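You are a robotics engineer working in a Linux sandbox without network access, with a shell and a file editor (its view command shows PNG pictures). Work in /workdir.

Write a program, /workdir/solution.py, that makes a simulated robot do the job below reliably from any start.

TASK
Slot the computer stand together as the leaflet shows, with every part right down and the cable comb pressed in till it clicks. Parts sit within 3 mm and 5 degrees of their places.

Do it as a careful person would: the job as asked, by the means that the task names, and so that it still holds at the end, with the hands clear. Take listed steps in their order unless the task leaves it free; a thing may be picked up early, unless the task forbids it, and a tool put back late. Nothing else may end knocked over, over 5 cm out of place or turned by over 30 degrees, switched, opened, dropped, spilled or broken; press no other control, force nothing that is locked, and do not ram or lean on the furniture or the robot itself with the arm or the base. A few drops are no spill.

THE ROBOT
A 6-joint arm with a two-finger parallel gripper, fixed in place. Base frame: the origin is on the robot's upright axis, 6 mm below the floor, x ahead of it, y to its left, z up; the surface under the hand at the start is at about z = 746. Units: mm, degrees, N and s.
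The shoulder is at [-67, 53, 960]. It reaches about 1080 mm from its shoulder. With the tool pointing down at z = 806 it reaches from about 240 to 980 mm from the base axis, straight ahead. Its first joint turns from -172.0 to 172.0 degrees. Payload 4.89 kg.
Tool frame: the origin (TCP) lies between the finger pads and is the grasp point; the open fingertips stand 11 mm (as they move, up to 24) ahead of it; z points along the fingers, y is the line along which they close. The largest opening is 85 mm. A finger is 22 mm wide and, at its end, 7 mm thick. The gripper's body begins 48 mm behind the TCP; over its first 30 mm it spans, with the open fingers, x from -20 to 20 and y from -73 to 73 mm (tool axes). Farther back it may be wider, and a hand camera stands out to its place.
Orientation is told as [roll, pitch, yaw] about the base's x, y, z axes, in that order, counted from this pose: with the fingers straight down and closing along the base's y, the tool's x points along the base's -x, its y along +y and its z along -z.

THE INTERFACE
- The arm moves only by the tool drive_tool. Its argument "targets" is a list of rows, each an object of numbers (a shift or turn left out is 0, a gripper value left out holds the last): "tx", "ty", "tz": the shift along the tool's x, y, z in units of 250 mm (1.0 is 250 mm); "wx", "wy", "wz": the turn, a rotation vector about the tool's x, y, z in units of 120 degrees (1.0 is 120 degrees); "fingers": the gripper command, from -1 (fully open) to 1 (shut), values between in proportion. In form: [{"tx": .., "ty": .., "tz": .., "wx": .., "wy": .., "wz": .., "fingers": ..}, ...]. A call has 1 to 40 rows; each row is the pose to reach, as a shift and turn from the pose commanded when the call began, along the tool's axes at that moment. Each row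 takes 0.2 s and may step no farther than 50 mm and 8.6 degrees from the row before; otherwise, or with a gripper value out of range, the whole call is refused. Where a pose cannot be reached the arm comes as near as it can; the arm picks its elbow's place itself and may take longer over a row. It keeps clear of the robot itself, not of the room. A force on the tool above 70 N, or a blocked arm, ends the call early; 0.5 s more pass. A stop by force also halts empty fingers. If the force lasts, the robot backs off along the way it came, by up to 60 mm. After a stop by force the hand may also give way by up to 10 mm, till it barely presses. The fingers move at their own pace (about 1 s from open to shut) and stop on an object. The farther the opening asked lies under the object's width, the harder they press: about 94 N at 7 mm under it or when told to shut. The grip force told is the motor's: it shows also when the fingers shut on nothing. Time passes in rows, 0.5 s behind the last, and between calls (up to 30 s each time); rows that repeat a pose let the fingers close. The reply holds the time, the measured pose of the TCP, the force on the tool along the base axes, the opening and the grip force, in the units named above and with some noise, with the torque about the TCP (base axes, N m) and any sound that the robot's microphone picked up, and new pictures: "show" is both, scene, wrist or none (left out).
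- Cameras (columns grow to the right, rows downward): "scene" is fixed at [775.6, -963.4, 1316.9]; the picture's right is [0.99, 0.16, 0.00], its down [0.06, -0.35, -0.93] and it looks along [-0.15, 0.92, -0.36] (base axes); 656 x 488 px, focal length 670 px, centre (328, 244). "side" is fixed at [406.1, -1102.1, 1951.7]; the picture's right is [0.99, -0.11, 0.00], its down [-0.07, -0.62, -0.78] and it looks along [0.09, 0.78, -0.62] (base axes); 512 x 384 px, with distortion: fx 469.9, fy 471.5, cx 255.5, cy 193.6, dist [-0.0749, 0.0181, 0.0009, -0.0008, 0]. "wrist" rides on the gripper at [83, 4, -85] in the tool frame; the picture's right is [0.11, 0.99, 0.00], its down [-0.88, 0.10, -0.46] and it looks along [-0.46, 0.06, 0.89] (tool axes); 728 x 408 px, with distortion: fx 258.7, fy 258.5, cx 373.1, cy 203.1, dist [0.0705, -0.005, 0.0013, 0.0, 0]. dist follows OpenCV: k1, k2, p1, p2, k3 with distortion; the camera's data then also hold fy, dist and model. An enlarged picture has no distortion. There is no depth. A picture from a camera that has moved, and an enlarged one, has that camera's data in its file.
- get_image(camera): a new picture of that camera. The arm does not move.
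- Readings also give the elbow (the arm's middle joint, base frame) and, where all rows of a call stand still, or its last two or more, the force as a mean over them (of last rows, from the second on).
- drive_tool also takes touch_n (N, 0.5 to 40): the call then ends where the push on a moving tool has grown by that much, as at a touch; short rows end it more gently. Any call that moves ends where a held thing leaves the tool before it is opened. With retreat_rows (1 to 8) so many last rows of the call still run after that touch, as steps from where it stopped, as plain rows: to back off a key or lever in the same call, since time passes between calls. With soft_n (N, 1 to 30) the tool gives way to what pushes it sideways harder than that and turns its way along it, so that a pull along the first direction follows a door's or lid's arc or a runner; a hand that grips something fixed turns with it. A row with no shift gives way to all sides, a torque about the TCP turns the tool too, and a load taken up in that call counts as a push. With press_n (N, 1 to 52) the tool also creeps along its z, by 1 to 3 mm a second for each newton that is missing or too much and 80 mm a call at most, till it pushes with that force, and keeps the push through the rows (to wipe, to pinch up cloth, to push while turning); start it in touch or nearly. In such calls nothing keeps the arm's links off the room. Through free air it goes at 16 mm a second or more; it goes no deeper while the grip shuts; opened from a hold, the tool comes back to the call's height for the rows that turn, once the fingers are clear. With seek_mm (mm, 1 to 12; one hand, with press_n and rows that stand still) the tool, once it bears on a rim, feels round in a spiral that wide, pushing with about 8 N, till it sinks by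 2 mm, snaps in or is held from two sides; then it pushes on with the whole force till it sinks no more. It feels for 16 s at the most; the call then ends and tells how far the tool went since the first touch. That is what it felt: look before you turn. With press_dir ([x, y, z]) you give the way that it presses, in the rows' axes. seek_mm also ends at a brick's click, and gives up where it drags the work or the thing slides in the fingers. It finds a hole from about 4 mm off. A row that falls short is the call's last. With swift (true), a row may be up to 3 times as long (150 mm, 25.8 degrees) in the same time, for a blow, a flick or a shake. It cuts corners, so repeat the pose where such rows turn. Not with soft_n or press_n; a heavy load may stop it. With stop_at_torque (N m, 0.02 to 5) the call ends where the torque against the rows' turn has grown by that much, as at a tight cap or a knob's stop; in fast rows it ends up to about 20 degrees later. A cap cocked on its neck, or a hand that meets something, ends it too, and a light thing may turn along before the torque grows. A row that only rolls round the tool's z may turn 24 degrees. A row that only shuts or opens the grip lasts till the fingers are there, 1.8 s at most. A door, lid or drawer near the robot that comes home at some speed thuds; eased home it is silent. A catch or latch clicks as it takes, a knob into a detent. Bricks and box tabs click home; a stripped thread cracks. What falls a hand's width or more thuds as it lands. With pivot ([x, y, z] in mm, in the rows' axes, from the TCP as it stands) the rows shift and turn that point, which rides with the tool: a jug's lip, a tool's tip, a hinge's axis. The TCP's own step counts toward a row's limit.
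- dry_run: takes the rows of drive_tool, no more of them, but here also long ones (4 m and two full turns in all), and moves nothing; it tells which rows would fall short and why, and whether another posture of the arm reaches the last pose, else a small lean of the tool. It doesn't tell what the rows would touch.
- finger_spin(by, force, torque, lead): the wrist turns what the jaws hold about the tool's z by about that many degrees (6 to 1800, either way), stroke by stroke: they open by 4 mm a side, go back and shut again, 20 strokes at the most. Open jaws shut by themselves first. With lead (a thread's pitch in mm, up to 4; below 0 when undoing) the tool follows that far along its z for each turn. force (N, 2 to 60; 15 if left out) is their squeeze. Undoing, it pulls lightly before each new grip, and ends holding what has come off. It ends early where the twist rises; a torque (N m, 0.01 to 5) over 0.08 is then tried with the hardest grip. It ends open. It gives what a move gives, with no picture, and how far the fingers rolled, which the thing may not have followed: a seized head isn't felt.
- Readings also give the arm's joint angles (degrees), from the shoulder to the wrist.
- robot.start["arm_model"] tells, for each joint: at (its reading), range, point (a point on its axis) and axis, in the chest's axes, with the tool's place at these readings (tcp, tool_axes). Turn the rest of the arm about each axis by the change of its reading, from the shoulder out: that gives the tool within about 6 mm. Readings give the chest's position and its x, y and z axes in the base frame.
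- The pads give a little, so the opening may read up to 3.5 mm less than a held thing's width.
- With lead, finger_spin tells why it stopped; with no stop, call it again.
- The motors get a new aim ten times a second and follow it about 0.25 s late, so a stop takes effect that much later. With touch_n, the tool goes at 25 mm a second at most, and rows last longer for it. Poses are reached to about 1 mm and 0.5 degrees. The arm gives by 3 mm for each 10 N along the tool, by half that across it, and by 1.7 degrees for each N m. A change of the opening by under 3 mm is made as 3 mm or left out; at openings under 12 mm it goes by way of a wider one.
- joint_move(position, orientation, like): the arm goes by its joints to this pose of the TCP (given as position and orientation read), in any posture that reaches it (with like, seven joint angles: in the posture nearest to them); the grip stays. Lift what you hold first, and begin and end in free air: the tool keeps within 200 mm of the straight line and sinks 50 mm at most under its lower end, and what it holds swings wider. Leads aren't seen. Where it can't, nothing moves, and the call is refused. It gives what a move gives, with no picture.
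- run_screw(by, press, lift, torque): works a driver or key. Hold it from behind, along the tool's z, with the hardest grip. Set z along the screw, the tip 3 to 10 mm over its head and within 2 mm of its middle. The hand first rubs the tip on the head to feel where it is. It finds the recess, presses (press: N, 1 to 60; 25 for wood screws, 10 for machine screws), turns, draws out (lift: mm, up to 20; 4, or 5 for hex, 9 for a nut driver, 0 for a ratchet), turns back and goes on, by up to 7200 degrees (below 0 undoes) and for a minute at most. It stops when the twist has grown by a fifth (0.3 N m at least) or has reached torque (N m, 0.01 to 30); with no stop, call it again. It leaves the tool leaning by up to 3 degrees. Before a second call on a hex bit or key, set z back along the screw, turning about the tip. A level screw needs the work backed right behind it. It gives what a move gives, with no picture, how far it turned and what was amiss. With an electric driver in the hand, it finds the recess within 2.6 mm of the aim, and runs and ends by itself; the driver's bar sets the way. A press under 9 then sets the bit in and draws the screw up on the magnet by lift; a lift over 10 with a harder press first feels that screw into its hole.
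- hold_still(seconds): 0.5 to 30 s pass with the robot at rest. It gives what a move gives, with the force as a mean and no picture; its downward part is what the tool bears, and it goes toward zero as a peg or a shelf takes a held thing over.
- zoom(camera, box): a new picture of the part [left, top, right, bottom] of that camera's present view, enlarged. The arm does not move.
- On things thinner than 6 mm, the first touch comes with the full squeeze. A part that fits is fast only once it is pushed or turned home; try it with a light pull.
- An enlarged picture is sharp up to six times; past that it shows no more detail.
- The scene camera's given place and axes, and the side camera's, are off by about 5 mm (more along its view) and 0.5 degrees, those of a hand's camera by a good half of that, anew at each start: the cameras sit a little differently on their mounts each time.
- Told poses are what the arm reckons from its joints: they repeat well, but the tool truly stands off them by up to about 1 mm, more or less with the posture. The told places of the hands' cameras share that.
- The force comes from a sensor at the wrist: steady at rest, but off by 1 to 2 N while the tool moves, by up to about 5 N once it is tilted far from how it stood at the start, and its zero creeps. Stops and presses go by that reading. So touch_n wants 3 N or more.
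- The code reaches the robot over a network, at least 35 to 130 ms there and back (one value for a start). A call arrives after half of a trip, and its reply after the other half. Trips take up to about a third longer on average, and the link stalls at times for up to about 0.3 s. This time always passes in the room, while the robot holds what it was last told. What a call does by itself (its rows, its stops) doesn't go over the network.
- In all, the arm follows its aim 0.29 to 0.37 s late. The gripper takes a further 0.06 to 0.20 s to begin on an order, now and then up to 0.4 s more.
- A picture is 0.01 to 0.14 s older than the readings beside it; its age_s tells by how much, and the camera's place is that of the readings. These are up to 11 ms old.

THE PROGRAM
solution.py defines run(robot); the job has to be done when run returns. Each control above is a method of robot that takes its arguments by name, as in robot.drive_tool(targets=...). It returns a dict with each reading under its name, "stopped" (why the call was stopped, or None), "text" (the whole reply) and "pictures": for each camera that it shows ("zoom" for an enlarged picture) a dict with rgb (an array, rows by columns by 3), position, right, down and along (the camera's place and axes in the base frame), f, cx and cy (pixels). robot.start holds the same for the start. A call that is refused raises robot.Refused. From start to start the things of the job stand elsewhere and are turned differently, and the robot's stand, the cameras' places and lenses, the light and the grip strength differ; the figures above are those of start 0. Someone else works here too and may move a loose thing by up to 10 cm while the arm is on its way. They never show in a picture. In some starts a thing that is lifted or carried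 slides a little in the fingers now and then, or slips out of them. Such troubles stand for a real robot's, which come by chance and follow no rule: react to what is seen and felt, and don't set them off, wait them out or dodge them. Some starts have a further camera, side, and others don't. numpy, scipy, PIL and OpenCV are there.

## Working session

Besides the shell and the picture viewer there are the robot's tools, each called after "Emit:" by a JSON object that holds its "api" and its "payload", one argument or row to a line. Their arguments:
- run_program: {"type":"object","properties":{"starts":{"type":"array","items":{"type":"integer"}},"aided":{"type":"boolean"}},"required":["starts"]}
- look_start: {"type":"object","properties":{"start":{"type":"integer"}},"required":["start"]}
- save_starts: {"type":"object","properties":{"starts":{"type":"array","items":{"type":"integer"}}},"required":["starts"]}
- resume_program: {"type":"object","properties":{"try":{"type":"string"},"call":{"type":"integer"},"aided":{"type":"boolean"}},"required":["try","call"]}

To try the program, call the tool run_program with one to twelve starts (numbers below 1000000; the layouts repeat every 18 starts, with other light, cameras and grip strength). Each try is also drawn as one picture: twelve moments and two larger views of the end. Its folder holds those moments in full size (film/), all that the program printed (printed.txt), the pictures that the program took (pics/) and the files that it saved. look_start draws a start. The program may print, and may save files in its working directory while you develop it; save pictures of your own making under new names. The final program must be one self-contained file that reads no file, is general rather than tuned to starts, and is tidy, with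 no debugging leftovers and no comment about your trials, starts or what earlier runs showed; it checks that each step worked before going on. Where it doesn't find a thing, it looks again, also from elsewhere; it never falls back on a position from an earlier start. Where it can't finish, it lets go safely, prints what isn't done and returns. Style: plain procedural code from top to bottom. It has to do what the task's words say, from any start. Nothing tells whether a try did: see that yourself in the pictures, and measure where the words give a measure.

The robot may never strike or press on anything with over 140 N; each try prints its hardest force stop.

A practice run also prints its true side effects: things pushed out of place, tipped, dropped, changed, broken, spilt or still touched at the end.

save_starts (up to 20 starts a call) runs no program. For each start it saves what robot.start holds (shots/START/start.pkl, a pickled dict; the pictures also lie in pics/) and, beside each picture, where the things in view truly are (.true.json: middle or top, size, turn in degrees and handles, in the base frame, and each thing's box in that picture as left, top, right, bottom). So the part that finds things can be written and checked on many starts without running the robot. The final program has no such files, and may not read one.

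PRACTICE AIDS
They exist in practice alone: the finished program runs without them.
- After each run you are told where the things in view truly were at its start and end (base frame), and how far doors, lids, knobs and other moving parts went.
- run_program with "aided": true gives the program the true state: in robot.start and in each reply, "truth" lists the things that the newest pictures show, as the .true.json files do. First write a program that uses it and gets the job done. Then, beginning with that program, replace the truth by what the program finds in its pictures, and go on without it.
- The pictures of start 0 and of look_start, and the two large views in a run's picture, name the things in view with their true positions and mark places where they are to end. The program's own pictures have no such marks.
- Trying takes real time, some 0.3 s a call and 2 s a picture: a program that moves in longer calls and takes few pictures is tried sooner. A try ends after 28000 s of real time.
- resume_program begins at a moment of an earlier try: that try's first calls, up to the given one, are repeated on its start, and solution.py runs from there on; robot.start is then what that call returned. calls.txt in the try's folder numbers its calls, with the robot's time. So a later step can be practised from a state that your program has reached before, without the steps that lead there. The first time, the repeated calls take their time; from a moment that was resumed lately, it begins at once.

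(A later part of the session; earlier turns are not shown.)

```bash
cd /workdir && cat src/10_geom.py src/40_move.py
```

```text
"""Slot the computer stand together: comb, cheeks, plain rail, slotted rails, front stops, rest pads.

Every thing is a set of convex blocks whose edges are matched to the pictures. Poses are 4 x 4
matrices in the base frame; units are mm, degrees and N.
"""
import re
from itertools import product
from types import SimpleNamespace

import cv2
import numpy as np
from scipy.spatial import ConvexHull, KDTree
from scipy.spatial.transform import Rotation

# What is known so far: the robot, the arm's pose, the cameras' errors, the kit's scale, the things.
W = SimpleNamespace()


class Setback(Exception):
    """A move did not do what it was meant to; the step can be tried again."""


class GiveUp(Exception):
    """The step cannot be done."""


# ---------------------------------------------------------------- poses

def pose(x=0.0, y=0.0, z=0.0, roll=0.0, pitch=0.0, yaw=0.0):
    T = np.eye(4)
    T[:3, :3] = Rotation.from_euler('xyz', [roll, pitch, yaw], degrees=True).as_matrix()
    T[:3, 3] = x, y, z
    return T


def from_step(step):
    """The pose for a shift and a rotation vector in degrees."""
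    T = np.eye(4)
    T[:3, :3] = Rotation.from_rotvec(step[3:], degrees=True).as_matrix()
    T[:3, 3] = step[:3]
    return T


def step_between(A, B):
    """The shift and rotation vector that lead from A to B, in the axes of A."""
    T = inv(A) @ B
    return np.r_[T[:3, 3], Rotation.from_matrix(T[:3, :3]).as_rotvec(degrees=True)]


def inv(T):
    return np.linalg.inv(T)


def apply(T, points):
    return np.asarray(points) @ T[:3, :3].T + T[:3, 3]


def norm(vectors):
    return np.linalg.norm(vectors, axis=-1)


def unit(vectors):
    return vectors / (norm(vectors)[..., None] + 1e-12)


def wrap(angle):
    return (angle + 180.0) % 360.0 - 180.0


def heading(vector):
    return np.degrees(np.arctan2(vector[1], vector[0]))


def raised(T, height):
    return pose(z=height) @ T


def lean_of(T):
    """The angle between a thing's z and the vertical."""
    return np.degrees(np.arccos(np.clip(T[2, 2], -1, 1)))


FINGERS_DOWN = pose(pitch=180)


# ---------------------------------------------------------------- shapes

def block(x, y, z, top=0.0, bottom=0.0, side=0.0):
    """The corners of a box with chamfers at its top, its bottom and its upright edges."""
    corners = []
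    for height, inset in ((z[0], bottom), (z[0] + bottom, 0), (z[1] - top, 0), (z[1], top)):
        for a, b in ((max(inset, side), inset), (inset, max(inset, side))):
            corners += product((x[0] + a, x[1] - a), (y[0] + b, y[1] - b), [height])
    return np.unique(np.array(corners, float), axis=0)


def plate(outline, half):
    """The corners of a plate with this outline in x and z."""
    return np.array([(x, y, z) for x, z in outline for y in (-half, half)], float)


def gap_to(solids, points):
    """How far each point is outside the solids at least (below 0 inside)."""
    return np.min([(points @ planes[:, :-1].T + planes[:, -1]).max(-1) for planes in solids], axis=0)


def shape(blocks, colour, holes=(), unseen=(), shortest=4.0, rounded=False, scaled=True):
    """A model: its solids, points on its edges with their two faces, and points on its skin.

    Holes are (x, y, half length, half width) in the plane z = 0. Unseen blocks give no edges.
    Of a rounded model only the outline shows as an edge.
    """
    hulls = [ConvexHull(corners) for corners in [*blocks, *unseen]]
    solids = [np.unique(hull.equations.round(6), axis=0) for hull in hulls]
    lines, skin = [], []
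    for index, hull in enumerate(hulls):
        for i, j in ((i, j) for i, near in enumerate(hull.neighbors) for j in near if i < j):
            faces = hull.equations[[i, j], :3]
            a, b = hull.points[np.intersect1d(hull.simplices[i], hull.simplices[j])]
            skin += list(np.linspace(a, b, 2 + int(norm(b - a) / 8)))
            if faces[0] @ faces[1] < 0.99 and index < len(blocks) and norm(b - a) >= shortest:
                lines.append((a, b, faces[0], faces[1], 0))
    for x, y, dx, dy in holes:
        rim = np.array([(x - dx, y - dy, 0), (x + dx, y - dy, 0), (x + dx, y + dy, 0), (x - dx, y + dy, 0)])
        lines += [(rim[k - 1], rim[k], (0, 0, 1), (0, 0, 1), 1) for k in range(4)]
    rows = []
    for a, b, face1, face2, hole in lines:
        count = int(2 * np.sqrt(norm(b - a)))
        rows += [np.r_[a + (b - a) * (k + 1) / (count + 1), unit(b - a), face1, face2, hole]
                 for k in range(count)]
    rows = np.array(rows).reshape(-1, 13)
    # Where two blocks join there is no edge: one of its faces lies against the other block.
    for own, other in ((6, 9), (9, 6)):
        face, beside = rows[:, own:own + 3], rows[:, other:other + 3]
        inward = -unit(beside - face * np.sum(face * beside, axis=1, keepdims=True))
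        rows = rows[gap_to(solids, rows[:, :3] + 0.1 * face + 0.3 * inward) > 0]
    skin = np.unique(np.round(skin, 1), axis=0)
    return SimpleNamespace(
        solids=solids, hulls=hulls, skin=skin, colour=colour, rounded=rounded, scaled=scaled,
        middle=(skin.min(0) + skin.max(0)) / 2, radius=norm(np.ptp(skin, axis=0)) / 2,
        points=rows[:, :3], along=rows[:, 3:6], face1=rows[:, 6:9], face2=rows[:, 9:12], hole=rows[:, 12] > 0,
        end=(np.abs(rows[:, 3]) < 0.5) & (rows[:, 12] == 0))


# The kit at scale 1. Each part's x is its length, and it is gripped across its y. The plane z = 0 is
# the top of the foot, the rack and a rail, the shoulder of a cheek, stop or pad, and the comb's sole.
FOOT_HEIGHT, RACK_HEIGHT, BOARD_HEIGHT = 17.0, 16.0, 8.0
CHEEK_X, SOCKET_Y, SOCKET_DEPTH, PEG_X = 95.0, -35.0, 6.0, 55.0
NOTCH_X, NOTCH_FLOOR, SLOPE = 68.0, 63.2, 0.342


def cheek_shape():
    blocks = [block((x - 10.4, x + 10.4), (-4.5, 4.5), (0, NOTCH_FLOOR + SLOPE * x))
              for x in (-NOTCH_X, 0, NOTCH_X)]
    for left, right in ((-92, -78.4), (-57.6, -10.4), (10.4, 57.6), (78.4, 92)):
        outline = []
        for x, inward in ((left, 1), (right, -1)):
            cut = 0.0 if abs(x) == 92 else 1.8
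            rim = x + inward * cut
            outline += [(x, 0), (x, 75 + SLOPE * x - 1.3 * cut), (rim, 75 + SLOPE * rim)]
        blocks.append(plate(outline, 4.5))
    tabs = [block(x, (-4.5, 4.5), (-11, 0), bottom=2) for x in ((-72, -48), (28, 72))]
    return shape(blocks, 'wood', unseen=tabs)


def rail_shape():
    feet = [block(x, (-10, 10), (-24, -16), bottom=2) for x in ((-130, -99.7), (-90.3, 90.3), (99.7, 130))]
    blocks = [block((-130, 130), (-10, 10), (-16, 0))] + feet
    return shape(blocks, 'wood', holes=[(x, 0, 8.4, 5.4) for x in (-PEG_X, PEG_X)], shortest=8)


def pegged_shape(half, height, colour):
    body = block((-half, half), (-10, 10), (0, height), 1.2, 1.2, 1.2)
    return shape([body, block((-8, 8), (-5, 5), (-10, 0), bottom=1.6)], colour, rounded=True)


def comb_shape():
    teeth = [block((x - 3.65, x + 3.65), (-9, 9), (12, 20), top=1) for x in (-12.35, 0, 12.35)]
    return shape([block((-16, 16), (-9, 9), (0, 12), bottom=1.6)] + teeth, 'teal', rounded=True)


def foot_shape():
    slots = [(x, y, 4.9, half) for x in (-CHEEK_X, CHEEK_X) for y, half in ((-60, 12.4), (50, 22.4))]
    slab = block((-125, 125), (-100, 100), (-FOOT_HEIGHT, 0), side=5)
    return shape([slab], 'wood', holes=slots + [(0, SOCKET_Y, 16.4, 9.4)], shortest=20)


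def leaflet_shape():
    sheet = plate([(0, 1.5), (2.6, 0), (154.6, 263.5), (152, 265)], 210)
    prop = plate([(20, 0), (193, 0), (193, 3), (120, 200)], 170)
    return shape([sheet], 'white', unseen=[prop], scaled=False)


SHAPES = {
    'foot': foot_shape(), 'cheek': cheek_shape(), 'rail': rail_shape(), 'comb': comb_shape(),
    'stop': pegged_shape(12, 30, 'orange'), 'pad': pegged_shape(16, 12, 'black'),
    'rack': shape([block((-115, 115), (-120, 120), (-RACK_HEIGHT, 0), side=3)], 'wood', shortest=20),
    'leaflet': leaflet_shape(),
}
KIT = {'rack': 1, 'cheek': 2, 'rail': 3, 'stop': 2, 'comb': 1, 'pad': 2}


def fingertip(opening):
    """How far the fingertips stand ahead of the TCP; they swing on 57 mm links."""
    return np.sqrt(57.0 ** 2 - (opening / 2 - 6) ** 2) - 33.1


def hand_at(T, opening):
    """The gripper with its camera, as a thing."""
    kind = f'hand {opening:.0f}'
    if kind not in SHAPES:
        y, tip = round(opening) / 2, fingertip(opening)
        pad = block((-11, 11), (y, y + 7), (tip - 37, tip))
        back = np.r_[block((-8, 8), (y + 6, y + 12), (tip - 7, tip - 6)),
                     block((-8, 8), (y + 6, y + 14), (tip - 38, tip - 14))]
        links = np.r_[block((-15, 15), (y, y + 29), (tip - 46, tip - 37)),
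                      block((-20, 20), (6, 58 + y / 3), (-80, -62 + y / 4))]
        body = np.r_[block((-20, 20), (-20, 20), (-49, -48)), block((-39, 39), (-42, 42), (-150, -80))]
        rest = [back, back * [1, -1, 1], links, links * [1, -1, 1], body,
                block((-64, -38), (-20, 20), (-145, -85)), block((-48, 48), (-48, 48), (-290, -150), side=25)]
        SHAPES[kind] = shape([pad, pad * [1, -1, 1]], None, unseen=rest, scaled=False)
        camera = shape([block((-22, 32), (-22, 22), (-40, 12))], None).skin + W.mount[:3, 3]
        SHAPES[kind].skin = np.r_[SHAPES[kind].skin, camera]
    return thing_at(kind, T)


def thing_at(kind, T):
    return SimpleNamespace(kind=kind, shape=SHAPES[kind], T=T, score=0.0, match=0.0, holes=0.0, ends=0.0,
                           evidence=0.0, base=None, seat=None)


def scale_of(thing):
    return W.scale if thing.shape.scaled else 1.0


def to_room(thing, points):
    return apply(thing.T, np.asarray(points) * scale_of(thing))


def to_model(thing, points):
    return apply(inv(thing.T), points) / scale_of(thing)


def middle_of(thing):
    return to_room(thing, thing.shape.middle)


def turned(thing, turn):
    """A copy of the thing, turned about its middle by this rotation vector in its own axes."""
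    middle = pose(*thing.shape.middle * scale_of(thing))
    return thing_at(thing.kind, thing.T @ middle @ from_step(np.r_[0, 0, 0, turn]) @ inv(middle))


def is_large(thing):
    return thing.shape.radius > 50


def is_plate(thing):
    return thing.kind in ('foot', 'rack')


def others(*things):
    return [other for other in W.things if all(other is not thing for thing in things)]


# ---------------------------------------------------------------- moving

def take_readings(reply):
    W.tool = pose(*reply['position'], *reply['orientation']) @ FINGERS_DOWN
    W.opening, W.force = reply['gripper_width'], np.array(reply['wrist_force'])
    for line in reply['text'].splitlines():
        if line.startswith('heard'):
            W.sounds += re.findall('snap|click|pop', line)
    return reply


def begin(robot):
    start, arm = robot.start, robot.start['arm_model']
    W.robot, W.things, W.spots, W.sounds = robot, [], [], []
    W.foot = W.held = W.grip = W.lost_at = None
    W.scale, W.table, W.room, W.random = 1.0, 742.0, 85.0, np.random.default_rng(0)
    W.camera_error = {camera: np.eye(4) for camera in start['pictures']}
    take_readings(start)
    W.aim, W.tare = W.tool, W.force
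    W.mount = inv(W.tool) @ told_pose(start['pictures']['wrist'])
    joints, axes = np.array(arm['point']), np.array(arm['axis'])
    W.shoulder = joints[0] + start['chest position']
    W.arm_length = sum(norm(np.cross(joints[k + 1] - joints[k], axes[1])) for k in (2, 3))
    W.side_step = (joints[6] - joints[0]) @ axes[1]
    W.link_length = abs((joints[6] - joints[5]) @ axes[5])
    W.hand_length = (arm['tcp'] - joints[5]) @ axes[6]


def posture(T):
    """For a pose of the tool: the first and last joints' angles, the arm's stretch, the wrist's housings."""
    wrist = T[:3, 3] - W.hand_length * T[:3, 2] - W.shoulder
    first = np.arctan2(wrist[1], wrist[0]) - np.arcsin(min(W.side_step / norm(wrist[:2]), 1))
    sideways = np.array([-np.sin(first), np.cos(first), 0])
    knuckle = wrist - W.link_length * unit(np.cross(T[:3, 2], sideways))
    return SimpleNamespace(first=np.degrees(first), last=heading(sideways @ T[:3, 1::-1]),
                           stretch=norm(knuckle - W.side_step * sideways),
                           housings=W.shoulder + [knuckle, knuckle - W.side_step * sideways])


def in_reach(T):
    arm = posture(T)
    return 200 < arm.stretch < W.arm_length - 6 and abs(arm.last) < 170


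def clearance(points, obstacles, floor=True):
    """The least gap between these points and the obstacles or the table, up to 40 mm."""
    least = min(40.0, points[:, 2].min() - W.table) if floor else 40.0
    for thing in obstacles:
        near = points[norm(points - middle_of(thing)) < thing.shape.radius + 50]
        if len(near):
            doubt = 8 * (thing.kind == 'leaflet')
            least = min(least, gap_to(thing.shape.solids, to_model(thing, near)).min() - doubt)
    return least


def hand_points(T, opening):
    """Points on the hand and the wrist."""
    ball = 60 * unit(np.array(list(product((-1, 0, 1), repeat=3))))
    return np.concatenate([apply(T, hand_at(T, opening).shape.skin), *(posture(T).housings[:, None] + ball)])


def loaded_points(T, opening):
    """Points on the hand, the wrist and what the hand holds."""
    load = [apply(T @ W.grip, W.held.shape.skin * W.scale)] if W.held else []
    return np.concatenate([hand_points(T, opening), *load])


def is_free(T, gap=20.0):
    """Whether the hand can go to this pose with room to spare."""
    points = loaded_points(T, W.opening)
    return in_reach(T) and points[:, 2].min() > W.table + 60 and clearance(points, others(W.held)) > gap


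def yaw_of(T):
    """The tool's turn about the vertical, apart from its lean."""
    R = (T @ FINGERS_DOWN)[:3, :3]
    return heading((R[0, 0] + R[1, 1], R[1, 0] - R[0, 1]))


def way_between(A, B, stride):
    """Poses along the straight way from A to B, turning the way round that the wrist allows."""
    turn, a, b = wrap(yaw_of(B) - yaw_of(A)), posture(A), posture(B)
    turn += 360 * round((wrap(b.first - a.first) - b.last + a.last - turn) / 360)
    lean = step_between(A, pose(yaw=-turn) @ B) * [0, 0, 0, 1, 1, 1]
    count = int(max(norm(B[:3, 3] - A[:3, 3]) / stride, (abs(turn) + norm(lean)) / 8)) + 1
    way = []
    for part in np.arange(1, count + 1) / count:
        T = pose(yaw=part * turn) @ A @ from_step(part * lean)
        T[:3, 3] = A[:3, 3] + part * (B[:3, 3] - A[:3, 3])
        beyond = posture(T).stretch - max(W.arm_length - 6, a.stretch, b.stretch)
        T[:2, 3] -= 1.1 * max(beyond, 0) * unit(T[:2, 3] - W.shoulder[:2])
        way += [T] if beyond < 0 else [between((way or [A])[-1], T), T]
    return way


def between(A, B):
    return A @ from_step(step_between(A, B) / 2)


def drive(way, opening=None, **options):
    """Send poses as rows; gives why they were stopped. Rows count from W.aim, the pose last commanded."""
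    for first in range(0, len(way), 20):
        chunk = way[first:first + 20]
        steps = [step_between(W.aim, T) / np.repeat([250, 120], 3) for T in chunk]
        rows = [dict(zip(('tx', 'ty', 'tz', 'wx', 'wy', 'wz'), step.tolist())) for step in steps]
        if opening is not None:
            rows[0]['fingers'] = float(np.clip(1 - opening / 42.5, -1, 1))
        reply = take_readings(W.robot.drive_tool(targets=rows, **options))
        stopped, W.aim = reply['stopped'], W.tool if 'out of reach' in reply['text'] else chunk[-1]
        if stopped:
            on_line = 'touch_n' in options and 'line' in stopped
            W.aim = raised(W.aim, W.tool[2, 3] - W.aim[2, 3]) if on_line else W.tool
        if W.held:
            W.held.T = W.tool @ W.grip
            if 'left the tool' in (stopped or '') or W.opening < 4:
                lose(W.held)
                raise Setback('it slipped out of the fingers')
        if stopped:
            return stopped


def move(*stations, stride=45.0, opening=None, **options):
    """Go through the stations in straight lines."""
    way = [T for A, B in zip((W.aim,) + stations, stations) for T in way_between(A, B, stride)]
    return drive(way, opening, **options)


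def set_fingers(opening):
    drive([W.aim], opening)


def travel(goal, opening=None):
    """Go up, across and down to the goal, high enough for the hand and its load to clear all things."""
    stations, apart = [goal], step_between(W.aim, goal)
    if norm(goal[:2, 3] - W.aim[:2, 3]) > 8 or norm(apart[3:]) > 5:
        for height in min(W.aim[2, 3], goal[2, 3]) + np.arange(0, 400, 15):
            ends = [raised(T, max(0, height - T[2, 3])) for T in (W.aim, goal)]
            swept = np.concatenate([loaded_points(T, max(W.opening, opening or 0))[k % 3::3]
                                    for k, T in enumerate([ends[0]] + way_between(*ends, 15.0))])
            if swept[:, 2].min() > W.table + 65 and clearance(swept, others(W.held)) > 18:
                break
        for T in ends:
            T[:2, 3] -= 1.2 * max(posture(T).stretch - W.arm_length + 4, 0) * unit(T[:2, 3] - W.shoulder[:2])
        stations = [ends[0], ends[0], ends[1], ends[1], goal]
    stopped, play = move(*stations, goal, goal, opening=opening), np.repeat([0.65, 0.35], 3)
    W.aim, W.tare = W.tool @ from_step(step_between(W.tool, W.aim).clip(-play, play)), W.force
    if stopped or norm(W.tool[:3, 3] - goal[:3, 3]) > 5:
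        raise Setback('the arm was stopped on its way')


def viewpoint(target, distance, yaw, slant=15.0, roll=0.0, pitch=0.0):
    """The tool's pose that has the target at this distance from the camera, slant degrees off its z."""
    T = pose(*target, roll, pitch, yaw) @ FINGERS_DOWN
    back = distance * np.array([np.sin(np.radians(slant)), 0, -np.cos(np.radians(slant))])
    return T @ pose(*(back - W.mount[:3, 3]))
```

```bash
cd /workdir && cat src/20_see.py src/30_find.py
```

```text
# ---------------------------------------------------------------- pictures

def told_pose(picture):
    T = np.eye(4)
    axes = np.c_[picture['right'], picture['down'], picture['along']]
    T[:3, :3], T[:3, 3] = Rotation.from_matrix(axes).as_matrix(), picture['position']
    return T


def lens_of(picture):
    """The camera matrix, for pixels counted from the middle of the first one."""
    return np.array([[picture['f'], 0, picture['cx'] - 0.5],
                     [0, picture.get('fy', picture['f']), picture['cy'] - 0.5], [0, 0, 1]])


def make_view(picture, camera):
    """A picture without distortion, with its camera, its grain and the hand as it stood."""
    K, rgb = lens_of(picture), np.asarray(picture['rgb'], np.float32)
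    # A much enlarged picture is shrunk again, which evens out its grain.
    shrink = 2 if K[0, 0] > 740 else 1
    rgb = cv2.resize(rgb, None, fx=1 / shrink, fy=1 / shrink, interpolation=cv2.INTER_AREA)
    K[:2] = (K[:2] + [0, 0, 0.5]) / shrink - [0, 0, 0.5]
    filled = np.ones(rgb.shape[:2], np.uint8)
    if picture.get('dist') is not None:
        maps = cv2.initUndistortRectifyMap(K, np.array(picture['dist'], float), None, K,
                                           rgb.shape[1::-1], cv2.CV_32F)
        rgb = cv2.remap(rgb, *maps, cv2.INTER_CUBIC, borderMode=cv2.BORDER_REPLICATE)
        filled = cv2.remap(filled, *maps, cv2.INTER_NEAREST)
    filled = cv2.erode(filled, np.ones((9, 9), np.uint8), borderValue=0)
    rgb = cv2.GaussianBlur(rgb.clip(0, 255), (0, 0), 0.8)
    grain = max(0.4, float(np.median(norm(rgb[:, 2:] - rgb[:, :-2]))) / 2)
    return SimpleNamespace(rgb=rgb, filled=filled, K=K, told=told_pose(picture), camera=camera, grain=grain,
                           hand=hand_at(W.tool, W.opening), edges=None)


def eye_of(view):
    return view.told @ W.camera_error[view.camera]


def pixel_index(view, pixels):
    """Rows and columns of these pixels, kept inside the picture."""
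    return tuple((pixels[..., 1 - k].clip(0, view.filled.shape[k] - 1) + 0.5).astype(int) for k in (0, 1))


def project(view, points):
    """Pixels of these points, their places in the camera's axes, and whether the picture has them."""
    local = apply(inv(eye_of(view)), points)
    pixels = local[..., :2] / np.maximum(local[..., 2:], 1) * view.K.diagonal()[:2] + view.K[:2, 2]
    return pixels, local, (local[..., 2] > 20) & (view.filled[pixel_index(view, pixels)] > 0)


def hidden(points, eye, things, swell):
    """Whether one of these things, swollen by so much, lies between the eye and each point."""
    covered = np.zeros(len(points), bool)
    for thing in things:
        starts, end = to_model(thing, points), to_model(thing, eye)
        for planes in thing.shape.solids:
            at_start = starts @ planes[:, :3].T + planes[:, 3] - swell
            change = planes[:, :3] @ end + planes[:, 3] - swell - at_start
            crossing = -at_start / np.where(change == 0, 1e-9, change)
            enters = np.where(change < 0, crossing, 0).max(1).clip(0)
            covered |= enters < np.where(change >= 0, crossing, 1).min(1).clip(None, 1)
    return covered


def edges_in_sight(thing, eye, blockers):
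    """Which of a thing's edge points show from this eye."""
    model = thing.shape
    toward = unit(to_model(thing, eye) - model.points)
    front1, front2 = np.sum(toward * model.face1, 1) > 0, np.sum(toward * model.face2, 1) > 0
    shown = np.flatnonzero(front1 ^ front2 if model.rounded else front1 | front2)
    shown = shown[~hidden(to_room(thing, model.points[shown]), eye, [thing], -0.05)]
    points = to_room(thing, model.points[shown])
    return shown[~hidden(points + 2.5 * unit(eye - points), eye, blockers, 0.7)]


def wide_view():
    return make_view(W.robot.get_image(camera='wrist')['pictures']['wrist'], 'wrist')


def zoomed_views(points, times, count, camera='wrist'):
    """Up to count enlarged pictures that together show as many of these points as they can."""
    lens = W.robot.start['pictures'][camera]
    eye = (W.tool @ W.mount if camera == 'wrist' else told_pose(lens)) @ W.camera_error[camera]
    local = apply(inv(eye), points)
    local = local[local[:, 2] > 0.6 * norm(local[:, :2])]
    if not len(local):
        return []
    distortion = np.zeros(5) if lens.get('dist') is None else np.array(lens['dist'], float)
    pixels = cv2.projectPoints(local, np.zeros(3), np.zeros(3), lens_of(lens), distortion)[0][:, 0]
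    size = np.array(np.shape(lens['rgb'])[1::-1], float)
    pixels, half, views = pixels[np.all((pixels > 0) & (pixels < size), axis=1)], size / times / 2, []
    enough = 0.04 * len(pixels)
    centres = np.array(list(product(*np.linspace(half, size - half, 41).T)))
    while len(views) < count and len(pixels) > enough:
        reach = (np.abs(pixels - centres[:, None]) / half).max(-1)
        best = np.argmax(np.sum((reach < 0.95) * (2 - reach ** 4), axis=1))
        if np.sum(reach[best] < 0.95) <= enough:
            break
        box = np.r_[centres[best] - half, centres[best] + half].clip(0, np.tile(size, 2))
        reply = W.robot.zoom(camera=camera, box=box.tolist())
        views.append(make_view(reply['pictures']['zoom'], camera))
        pixels = pixels[reach[best] >= 0.95]
    return views


# ---------------------------------------------------------------- fitting a model to pictures

def edge_offsets(thing, view, shown, reach):
    """Look across each shown edge, within about reach mm, for where the picture has it.

    Gives the offsets in mm (NaN where there is no edge), the size of a pixel there, the points,
    and the direction in which each offset is measured.
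    """
    points = to_room(thing, thing.shape.points[shown])
    along = thing.shape.along[shown] @ thing.T[:3, :3].T
    across = unit(np.cross(along, points - eye_of(view)[:3, 3]))
    pixels = project(view, points)[0]
    tangent = unit(project(view, points + along)[0] - pixels)
    normal = tangent[:, ::-1] * [-1, 1]
    mm = 1 / np.sum((project(view, points + across)[0] - pixels) * normal, axis=1)
    width = np.maximum(reach / np.abs(mm), 2.0)
    steps = np.arange(-int(width.max()) - 3, int(width.max()) + 4)
    line = pixels[:, None] + steps[:, None] * normal[:, None]
    profile = np.mean([cv2.remap(view.rgb, (line + k * tangent[:, None]).astype(np.float32), None,
                                 cv2.INTER_LINEAR, borderMode=cv2.BORDER_REPLICATE)
                       for k in (-2.4, -1.2, 0, 1.2, 2.4)], axis=0)
    slope = norm(profile[:, 2:] - profile[:, :-2]) / 2
    left, mid, right, steps = slope[:, :-2], slope[:, 1:-1], slope[:, 2:], steps[2:-2]
    peak = (mid >= left) & (mid > right) & (mid > 1.8 * view.grain + 0.004 * norm(profile[:, 2:-2]))
    merit = peak * (np.abs(steps) <= width[:, None]) * np.sqrt(mid) * np.exp(-(steps / width[:, None]) ** 2)
    best = np.arange(len(points)), merit.argmax(1)
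    fraction = (left[best] - right[best]) / (2 * (left[best] - 2 * mid[best] + right[best]) - 1e-6)
    return np.where(merit[best] > 0, (steps[best[1]] + fraction) * mm, np.nan), np.abs(mm), points, across


def fit(thing, views, freedom, reach=4.0, camera_freedom=(0, 0), scale_freedom=0.0, blockers=None):
    """Move a thing's model onto its edges in the views; gives how well it matches (0 to 1).

    Also noted: how well its holes and its ends match, and the sum of the evidence for this pose.
    Freedom says by how much it may be off along and about its own axes; the camera's place and
    turn and the kit's scale are fitted too where they are given freedom.
    """
    blockers = others(thing) if blockers is None else blockers
    spread = np.r_[freedom, np.repeat(camera_freedom, 3), scale_freedom] + 1e-6
    total, sighted = np.zeros(13), None
    thing.match, thing.holes, thing.ends, thing.evidence = 0.0, 0.0, 0.0, -np.inf
    for window in np.geomspace(reach, 0.7, 7):
        if sighted is None or np.abs(step_between(sighted, thing.T)).max() > 1.5:
            sighted = thing.T
            in_sight = [edges_in_sight(thing, eye_of(view)[:3, 3], blockers + [view.hand]) for view in views]
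        rows = []
        for view, shown in zip(views, in_sight):
            shown = shown[project(view, to_room(thing, thing.shape.points[shown]))[2]]
            if len(shown):
                offset, mm, points, across = edge_offsets(thing, view, shown, window)
                effects = [sign * np.c_[across @ T[:3, :3],
                                        np.radians(np.cross(points - T[:3, 3], across)) @ T[:3, :3]]
                           for sign, T in ((1, thing.T), (-1, eye_of(view)))]
                growth = np.sum((points - thing.T[:3, 3]) * across, axis=1)
                rows.append(np.c_[effects[0], effects[1], growth, offset, mm, thing.shape.hole[shown],
                                  thing.shape.end[shown]])
        if sum(map(len, rows)) < 12:
            return 0.0
        rows = np.concatenate(rows)
        found = ~np.isnan(rows[:, 13])
        effect, offset, mm, hole = rows[:, :13], np.nan_to_num(rows[:, 13]), rows[:, 14], rows[:, 15] > 0
        change = np.zeros(13)
        for tolerance in (0.6, 0.4, 0.25, 0.25):
            miss = (offset - effect @ change) / np.maximum(tolerance * window, 0.5 * mm)
            weight = found / (1 + miss ** 2) ** 2 / (0.3 ** 2 + mm ** 2)
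            change = np.linalg.solve(effect.T * weight @ effect + np.diag(spread ** -2),
                                     effect.T @ (weight * offset) - total / spread ** 2)
        total += change
        thing.T = thing.T @ from_step(change[:6])
        W.camera_error[views[0].camera] = W.camera_error[views[0].camera] @ from_step(change[6:12])
        W.scale *= 1 + change[12]
    agrees = found * np.exp(-((offset - effect @ change) / (0.45 + 0.5 * mm)) ** 2)
    thing.match = agrees[~hole].sum() / (np.sum(~hole) + 3)
    thing.holes = agrees[hole].sum() / (np.sum(hole) + 3)
    thing.ends = (agrees @ rows[:, 16] + 1) / (rows[:, 16].sum() + 2)
    thing.evidence = np.sum(agrees[~hole] - 0.6) + max(0, np.sum(agrees[hole] - 0.6))
    return thing.match


def level_freedom(thing, shift=10.0, rise=10.0, turn=10.0, tip=0.0):
    """Freedom in a thing's own axes for sliding, rising, turning about the vertical and tipping."""
    upright = thing.T[2, :3] ** 2
    upright = np.where(upright < 0.02, 0, np.where(upright > 0.98, 1, upright))
    return np.r_[shift + (rise - shift) * upright, tip + (turn - tip) * upright]


def close_views(thing, count):
    """Enlarged pictures of a thing from where the hand is, as large as count of them allow."""
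    eye = W.tool @ W.mount
    shown = edges_in_sight(thing, eye[:3, 3], others(thing) + [hand_at(W.tool, W.opening)])
    shown = np.repeat(shown, 1 + 5 * thing.shape.end[shown] * (thing.kind == 'rail'))
    distance = norm(middle_of(thing) - eye[:3, 3])
    times = np.clip(0.8 * count ** 0.75 * distance / (thing.shape.radius + 12), 1.7, 5)
    return zoomed_views(to_room(thing, thing.shape.points[shown]), times, count)


# ---------------------------------------------------------------- searching pictures for a thing

DIRECTIONS = 12
OUTLOOKS = unit(np.array([way for way in product(range(-3, 4), repeat=3) if max(np.abs(way)) == 3]))


def edge_distances(view):
    """For each direction, the pixels to the nearest edge that runs that way; -1 where nothing is seen."""
    if view.edges is None:
        level = np.log(view.rgb + 15 + 10 * view.grain)
        dx, dy = (cv2.Sobel(level, cv2.CV_32F, k, 1 - k, scale=125) for k in (1, 0))
        edges = cv2.Canny(dx.astype(np.int16), dy.astype(np.int16), 22, 40, L2gradient=True) > 0
        rise = np.arctan2(2 * np.sum(dx * dy, axis=2), np.sum(dx * dx - dy * dy, axis=2)) / 2
        seen = view.filled.copy()
        if view.camera == 'wrist':
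            for hull in view.hand.shape.hulls[:7]:
                outline = cv2.convexHull(project(view, to_room(view.hand, hull.points))[0].astype(np.int32))
                cv2.drawContours(cv2.fillConvexPoly(seen, outline, 0), [outline], 0, 0, 7)
        maps = []
        for direction in np.arange(DIRECTIONS) * np.pi / DIRECTIONS:
            runs = edges & (np.abs(np.cos(rise - direction)) < 0.27)
            distance = cv2.distanceTransform((~runs).astype(np.uint8), cv2.DIST_L2, 3)
            maps.append(np.where(seen, distance, -1))
        view.edges = np.array(maps, np.float16)
    return view.edges


def tint(view, colour):
    """How much of this colour each pixel has; about 0 where there is none, and 1 or more on the thing."""
    level = np.percentile(view.rgb[::4, ::4], 40 if colour == 'white' else 70)
    r, g, b = np.log((view.rgb + 8) / (level + 8)).transpose(2, 0, 1)
    if colour == 'wood':
        return (5 * (r - b - 0.1)).clip(0, 1)
    if colour == 'white':
        return (2 * np.minimum(r, b)).clip(0, 3)
    if colour == 'orange':
        return (2 * (1.4 * r - b - 0.65)).clip(0, 3)
    if colour == 'teal':
        return (2.5 * (g - r - 0.2)).clip(0, 3)
    return (-1.5 * (np.maximum(np.maximum(r, g), b) + 0.2)).clip(0, 3)


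def rests_of(model):
    """The poses in which a model lies still on the plane z = 0, with its middle over the origin."""
    planes = np.unique(ConvexHull(np.concatenate([h.points for h in model.hulls])).equations.round(5), axis=0)
    centre = np.average([hull.points.mean(0) for hull in model.hulls], 0, [h.volume for h in model.hulls])
    rests = []
    for *down, offset in planes:
        T = pose(z=-offset, roll=heading((-down[2], -down[1])), pitch=np.degrees(np.arcsin(down[0])))
        ring = apply(T, centre) * [1, 1, 0] + np.array(list(product((-2, 2), (-2, 2), [0])))
        if gap_to([planes], apply(inv(T), ring)).max() < 0.01:
            rests.append(pose(*-apply(T, model.middle)[:2]) @ T)
    return rests


def coarse_scores(model, turns, middles, floors, sights, tolerance, count):
    """How well the model's edges and colour show at each pose: scaled axes, middle and height of its floor."""
    chosen = np.flatnonzero(~model.hole | (model is SHAPES['foot']))
    chosen = chosen[np.linspace(0, len(chosen) - 1, count).astype(int)]
    offsets, along = model.points[chosen] - model.middle, model.along[chosen]
    above = turns[:, 2] @ offsets.T > (floors - middles[:, 2] - 2)[:, None]
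    total, contrast, weight = np.zeros((3, len(middles)))
    for view, colour, blockers in sights:
        eye, lens, centre = eye_of(view), np.float32(view.K.diagonal()[:2]), np.float32(view.K[:2, 2])
        local = np.float32(apply(inv(eye), middles))
        there = np.all(np.abs(local[:, :2]) < local[:, 2:] * centre / lens + 0.7 * model.radius, axis=1)
        there[there] = ~hidden(middles[there], eye[:3, 3], blockers, 0)
        axes, local = np.float32(eye[:3, :3].T @ turns[there]).swapaxes(1, 2), local[there, None]
        spokes, runs = np.float32(offsets) @ axes, np.float32(along) @ axes
        depth = np.maximum((local + spokes)[..., 2:], 20)
        slopes = (local + spokes)[..., :2] / depth
        runs, spokes = (lens * (way[..., :2] - slopes * way[..., 2:]) / depth for way in (runs, spokes))
        pixels = slopes * lens + centre
        direction = np.rint(np.arctan2(runs[..., 1], runs[..., 0]) * (DIRECTIONS / np.pi)).astype(int)
        distance = edge_distances(view)[(direction % DIRECTIONS, *pixel_index(view, pixels))]
        toward = -np.sum(axes * local, axis=2)
        front1, front2 = (toward @ face[chosen].T > np.sum(offsets * face[chosen], axis=1)
                          for face in (model.face1, model.face2))
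        shown = (front1 ^ front2 if model.rounded else front1 | front2) & (distance >= 0) & above[there]
        shown &= ~model.covered[:, chosen][np.argmax(toward @ OUTLOOKS.T, axis=1)]
        near = shown * np.minimum(1, 12 * model.radius / norm(local)) ** 2
        total[there] += np.sum(near / (1 + (distance / (0.7 + tolerance * lens[0] / depth[..., 0])) ** 2), axis=1)
        weight[there] += near.sum(1)
        if model.colour != 'wood':
            inner, outer = (colour[pixel_index(view, pixels + part * spokes / model.radius ** 0.5)]
                            for part in (-1.7, 1.7))
            contrast[there] += np.sum(near * (inner - outer), axis=1)
    weight += 0.1 * count
    return total / weight * (np.tanh(1.5 * contrast / weight) if model.colour != 'wood' else 1)


def lies_of(kind, any_face=False):
    """The ways a thing may lie: its pose on what bears it, and the height of that over the table."""
    rests = rests_of(SHAPES[kind])
    if any_face:
        rests = [T for T in rests if apply(T, SHAPES[kind].middle)[2] < 25 or lean_of(T) < 1]
        rests = [T for T in rests if kind == 'cheek' or min(T[2, :2]) > -0.01]
        heights = {'rail': (4, 17, 35, 60, 85, 110), 'cheek': (0, 17, 35)}
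        lies = list(product(rests, heights.get(kind, (0, BOARD_HEIGHT, RACK_HEIGHT))))
    else:
        heights = {'foot': [0], 'rack': [0], 'leaflet': [0], 'cheek': [], 'rail': [BOARD_HEIGHT]}
        lies = list(product([pose(z=-SHAPES[kind].skin[:, 2].min())], heights.get(kind, [0, RACK_HEIGHT])))
    return lies + [(pose(), RACK_HEIGHT)] * (kind in ('cheek', 'stop', 'pad'))


def plate_gaps(places):
    """How far each place is, seen from above, outside the foot and the rack."""
    gaps = np.full(len(places), 1000.0)
    for thing in W.things:
        if is_plate(thing):
            local = np.abs(to_model(thing, places)) - thing.shape.skin.max(0)
            gaps = np.minimum(gaps, local[:, :2].max(1))
    return gaps


def seeds_for(kind, sights, grid, lies, anywhere):
    """Rows of a middle, a lie and the colour seen there, where the thing could be."""
    model, seeds = SHAPES[kind], []
    heights = np.array([apply(T, model.middle)[2] + support for T, support in lies]) * W.scale
    for level in np.unique(np.round(heights / 8)):
        places, total, weight = grid + [0, 0, 8 * level], 0.25 * (kind == 'leaflet'), 0.3
        for view, colour, _ in sights:
            pixels, _, there = project(view, places)
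            there &= edge_distances(view)[(0, *pixel_index(view, pixels))] >= 0
            total, weight = total + there * colour[pixel_index(view, pixels)].clip(0, 1.5), weight + there
        share = total / weight
        likely = np.flatnonzero(share > 0.25)
        for thing in others(W.held):
            likely = likely[gap_to(thing.shape.solids, to_model(thing, places[likely])) > -4]
        for lie in np.flatnonzero(np.round(heights / 8) == level):
            outward = 1 if lies[lie][1] == RACK_HEIGHT else -1
            borne = likely[(outward * plate_gaps(places[likely]) < 5) | anywhere]
            seeds.append(np.c_[grid[borne] + [0, 0, heights[lie]], [lie] * len(borne), share[borne]])
    return np.concatenate(seeds)


def overlaps(guess):
    """Whether a guess lies in a known thing of its kind."""
    model = guess.shape
    core = to_room(guess, model.middle + 0.6 * (model.skin - model.middle))
    return clearance(core, [thing for thing in others(guess) if thing.kind == guess.kind], floor=False) < -1


def search(kind, views, centre, radius, count, any_face=False, any_scale=False, apart=25.0):
    """The likeliest poses for a thing of this kind within the radius, as things with a score and a scale."""
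    model, lies, random = SHAPES[kind], lies_of(kind, any_face), W.random
    step, alone = min(max(model.radius / 20, 4), radius / 8), thing_at(kind, pose())
    model.covered = np.array([hidden(to_room(alone, model.points), 1000 * way, [alone], -1) for way in OUTLOOKS])
    blockers = [thing for thing in others(W.held) if not is_plate(thing)]
    sights = [(view, tint(view, model.colour), blockers) for view in views]
    grid = np.array(list(product(*[np.arange(-radius, radius, step)] * 2, [0.0])))
    grid = grid[norm(grid) < radius] + [*centre[:2], W.table]
    seeds = seeds_for(kind, sights, grid, lies, any_face) if views else []
    if not len(seeds):
        return []
    size = min(100000 if any_scale or any_face else 60000, int(len(seeds) * model.radius / 2))
    seeds = random.choice(seeds, size, p=seeds[:, 4] ** 3 / np.sum(seeds[:, 4] ** 3))
    scales = (0.88, 1.12) if any_scale else (W.scale, W.scale)
    # A guess: its middle, yaw, scale, lie and tilt. The best of each neighbourhood breeds the next round.
    propped = any_face and model.radius > 50
    tilts = random.normal(size=(size, 2)) * propped * np.minimum(seeds[:, 2:3] - W.table, 40) / 3
    guesses = np.c_[seeds[:, :3], random.uniform(0, 360, size), random.uniform(*scales, size), seeds[:, 3], tilts]
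    spread = step * np.array([1, 1, 1 if any_scale or propped else 0.1, 70 / model.radius, 0.005, 0,
                              0.7 * propped, 0.7 * propped])
    for part, points, cells in ((1, 40, 600), (0.7, 80, 200), (0.5, 120, 80), (0.3, 160, 40), (0.2, 160, 40)):
        guesses[:, 4] = guesses[:, 4].clip(*scales)
        turns = Rotation.from_euler('zxy', guesses[:, [3, 6, 7]], degrees=True).as_matrix()
        turns = turns @ np.array([T[:3, :3] for T, _ in lies])[guesses[:, 5].astype(int)]
        floors = W.table + W.scale * np.array([-99 if propped else support or -99 for _, support in lies])[guesses[:, 5].astype(int)]
        scores = np.concatenate([
            coarse_scores(model, turns[some] * guesses[some, 4, None, None], guesses[some, :3], floors[some],
                          sights, part * step, points)
            for some in np.array_split(np.arange(len(guesses)), len(guesses) // 2000 + 1)])
        order = np.argsort(-scores)
        cell = np.round(guesses[order][:, [0, 1, 3, 5]] / [3 * step, 3 * step, 30, 1])
        kept = order[np.sort(np.unique(cell, axis=0, return_index=True)[1])[:cells]]
        best, children = guesses[kept], np.repeat(guesses[kept], int(300 / cells ** 0.5), axis=0)
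        guesses = np.r_[best, children + random.normal(size=children.shape) * spread * part * 0.7]
    found = []
    for guess, turn, score in zip(best, turns[kept], scores[kept]):
        thing = thing_at(kind, pose(*guess[:3] - guess[4] * turn @ model.middle))
        thing.T[:3, :3], thing.guess, thing.score = turn, guess, score
        if not any(norm(other.guess[:2] - guess[:2]) < apart if apart else other.guess[5] == guess[5]
                   and abs(wrap(2 * (other.guess[3] - guess[3]))) < 40 for other in found) and not overlaps(thing):
            found.append(thing)
    return found[:count]
```

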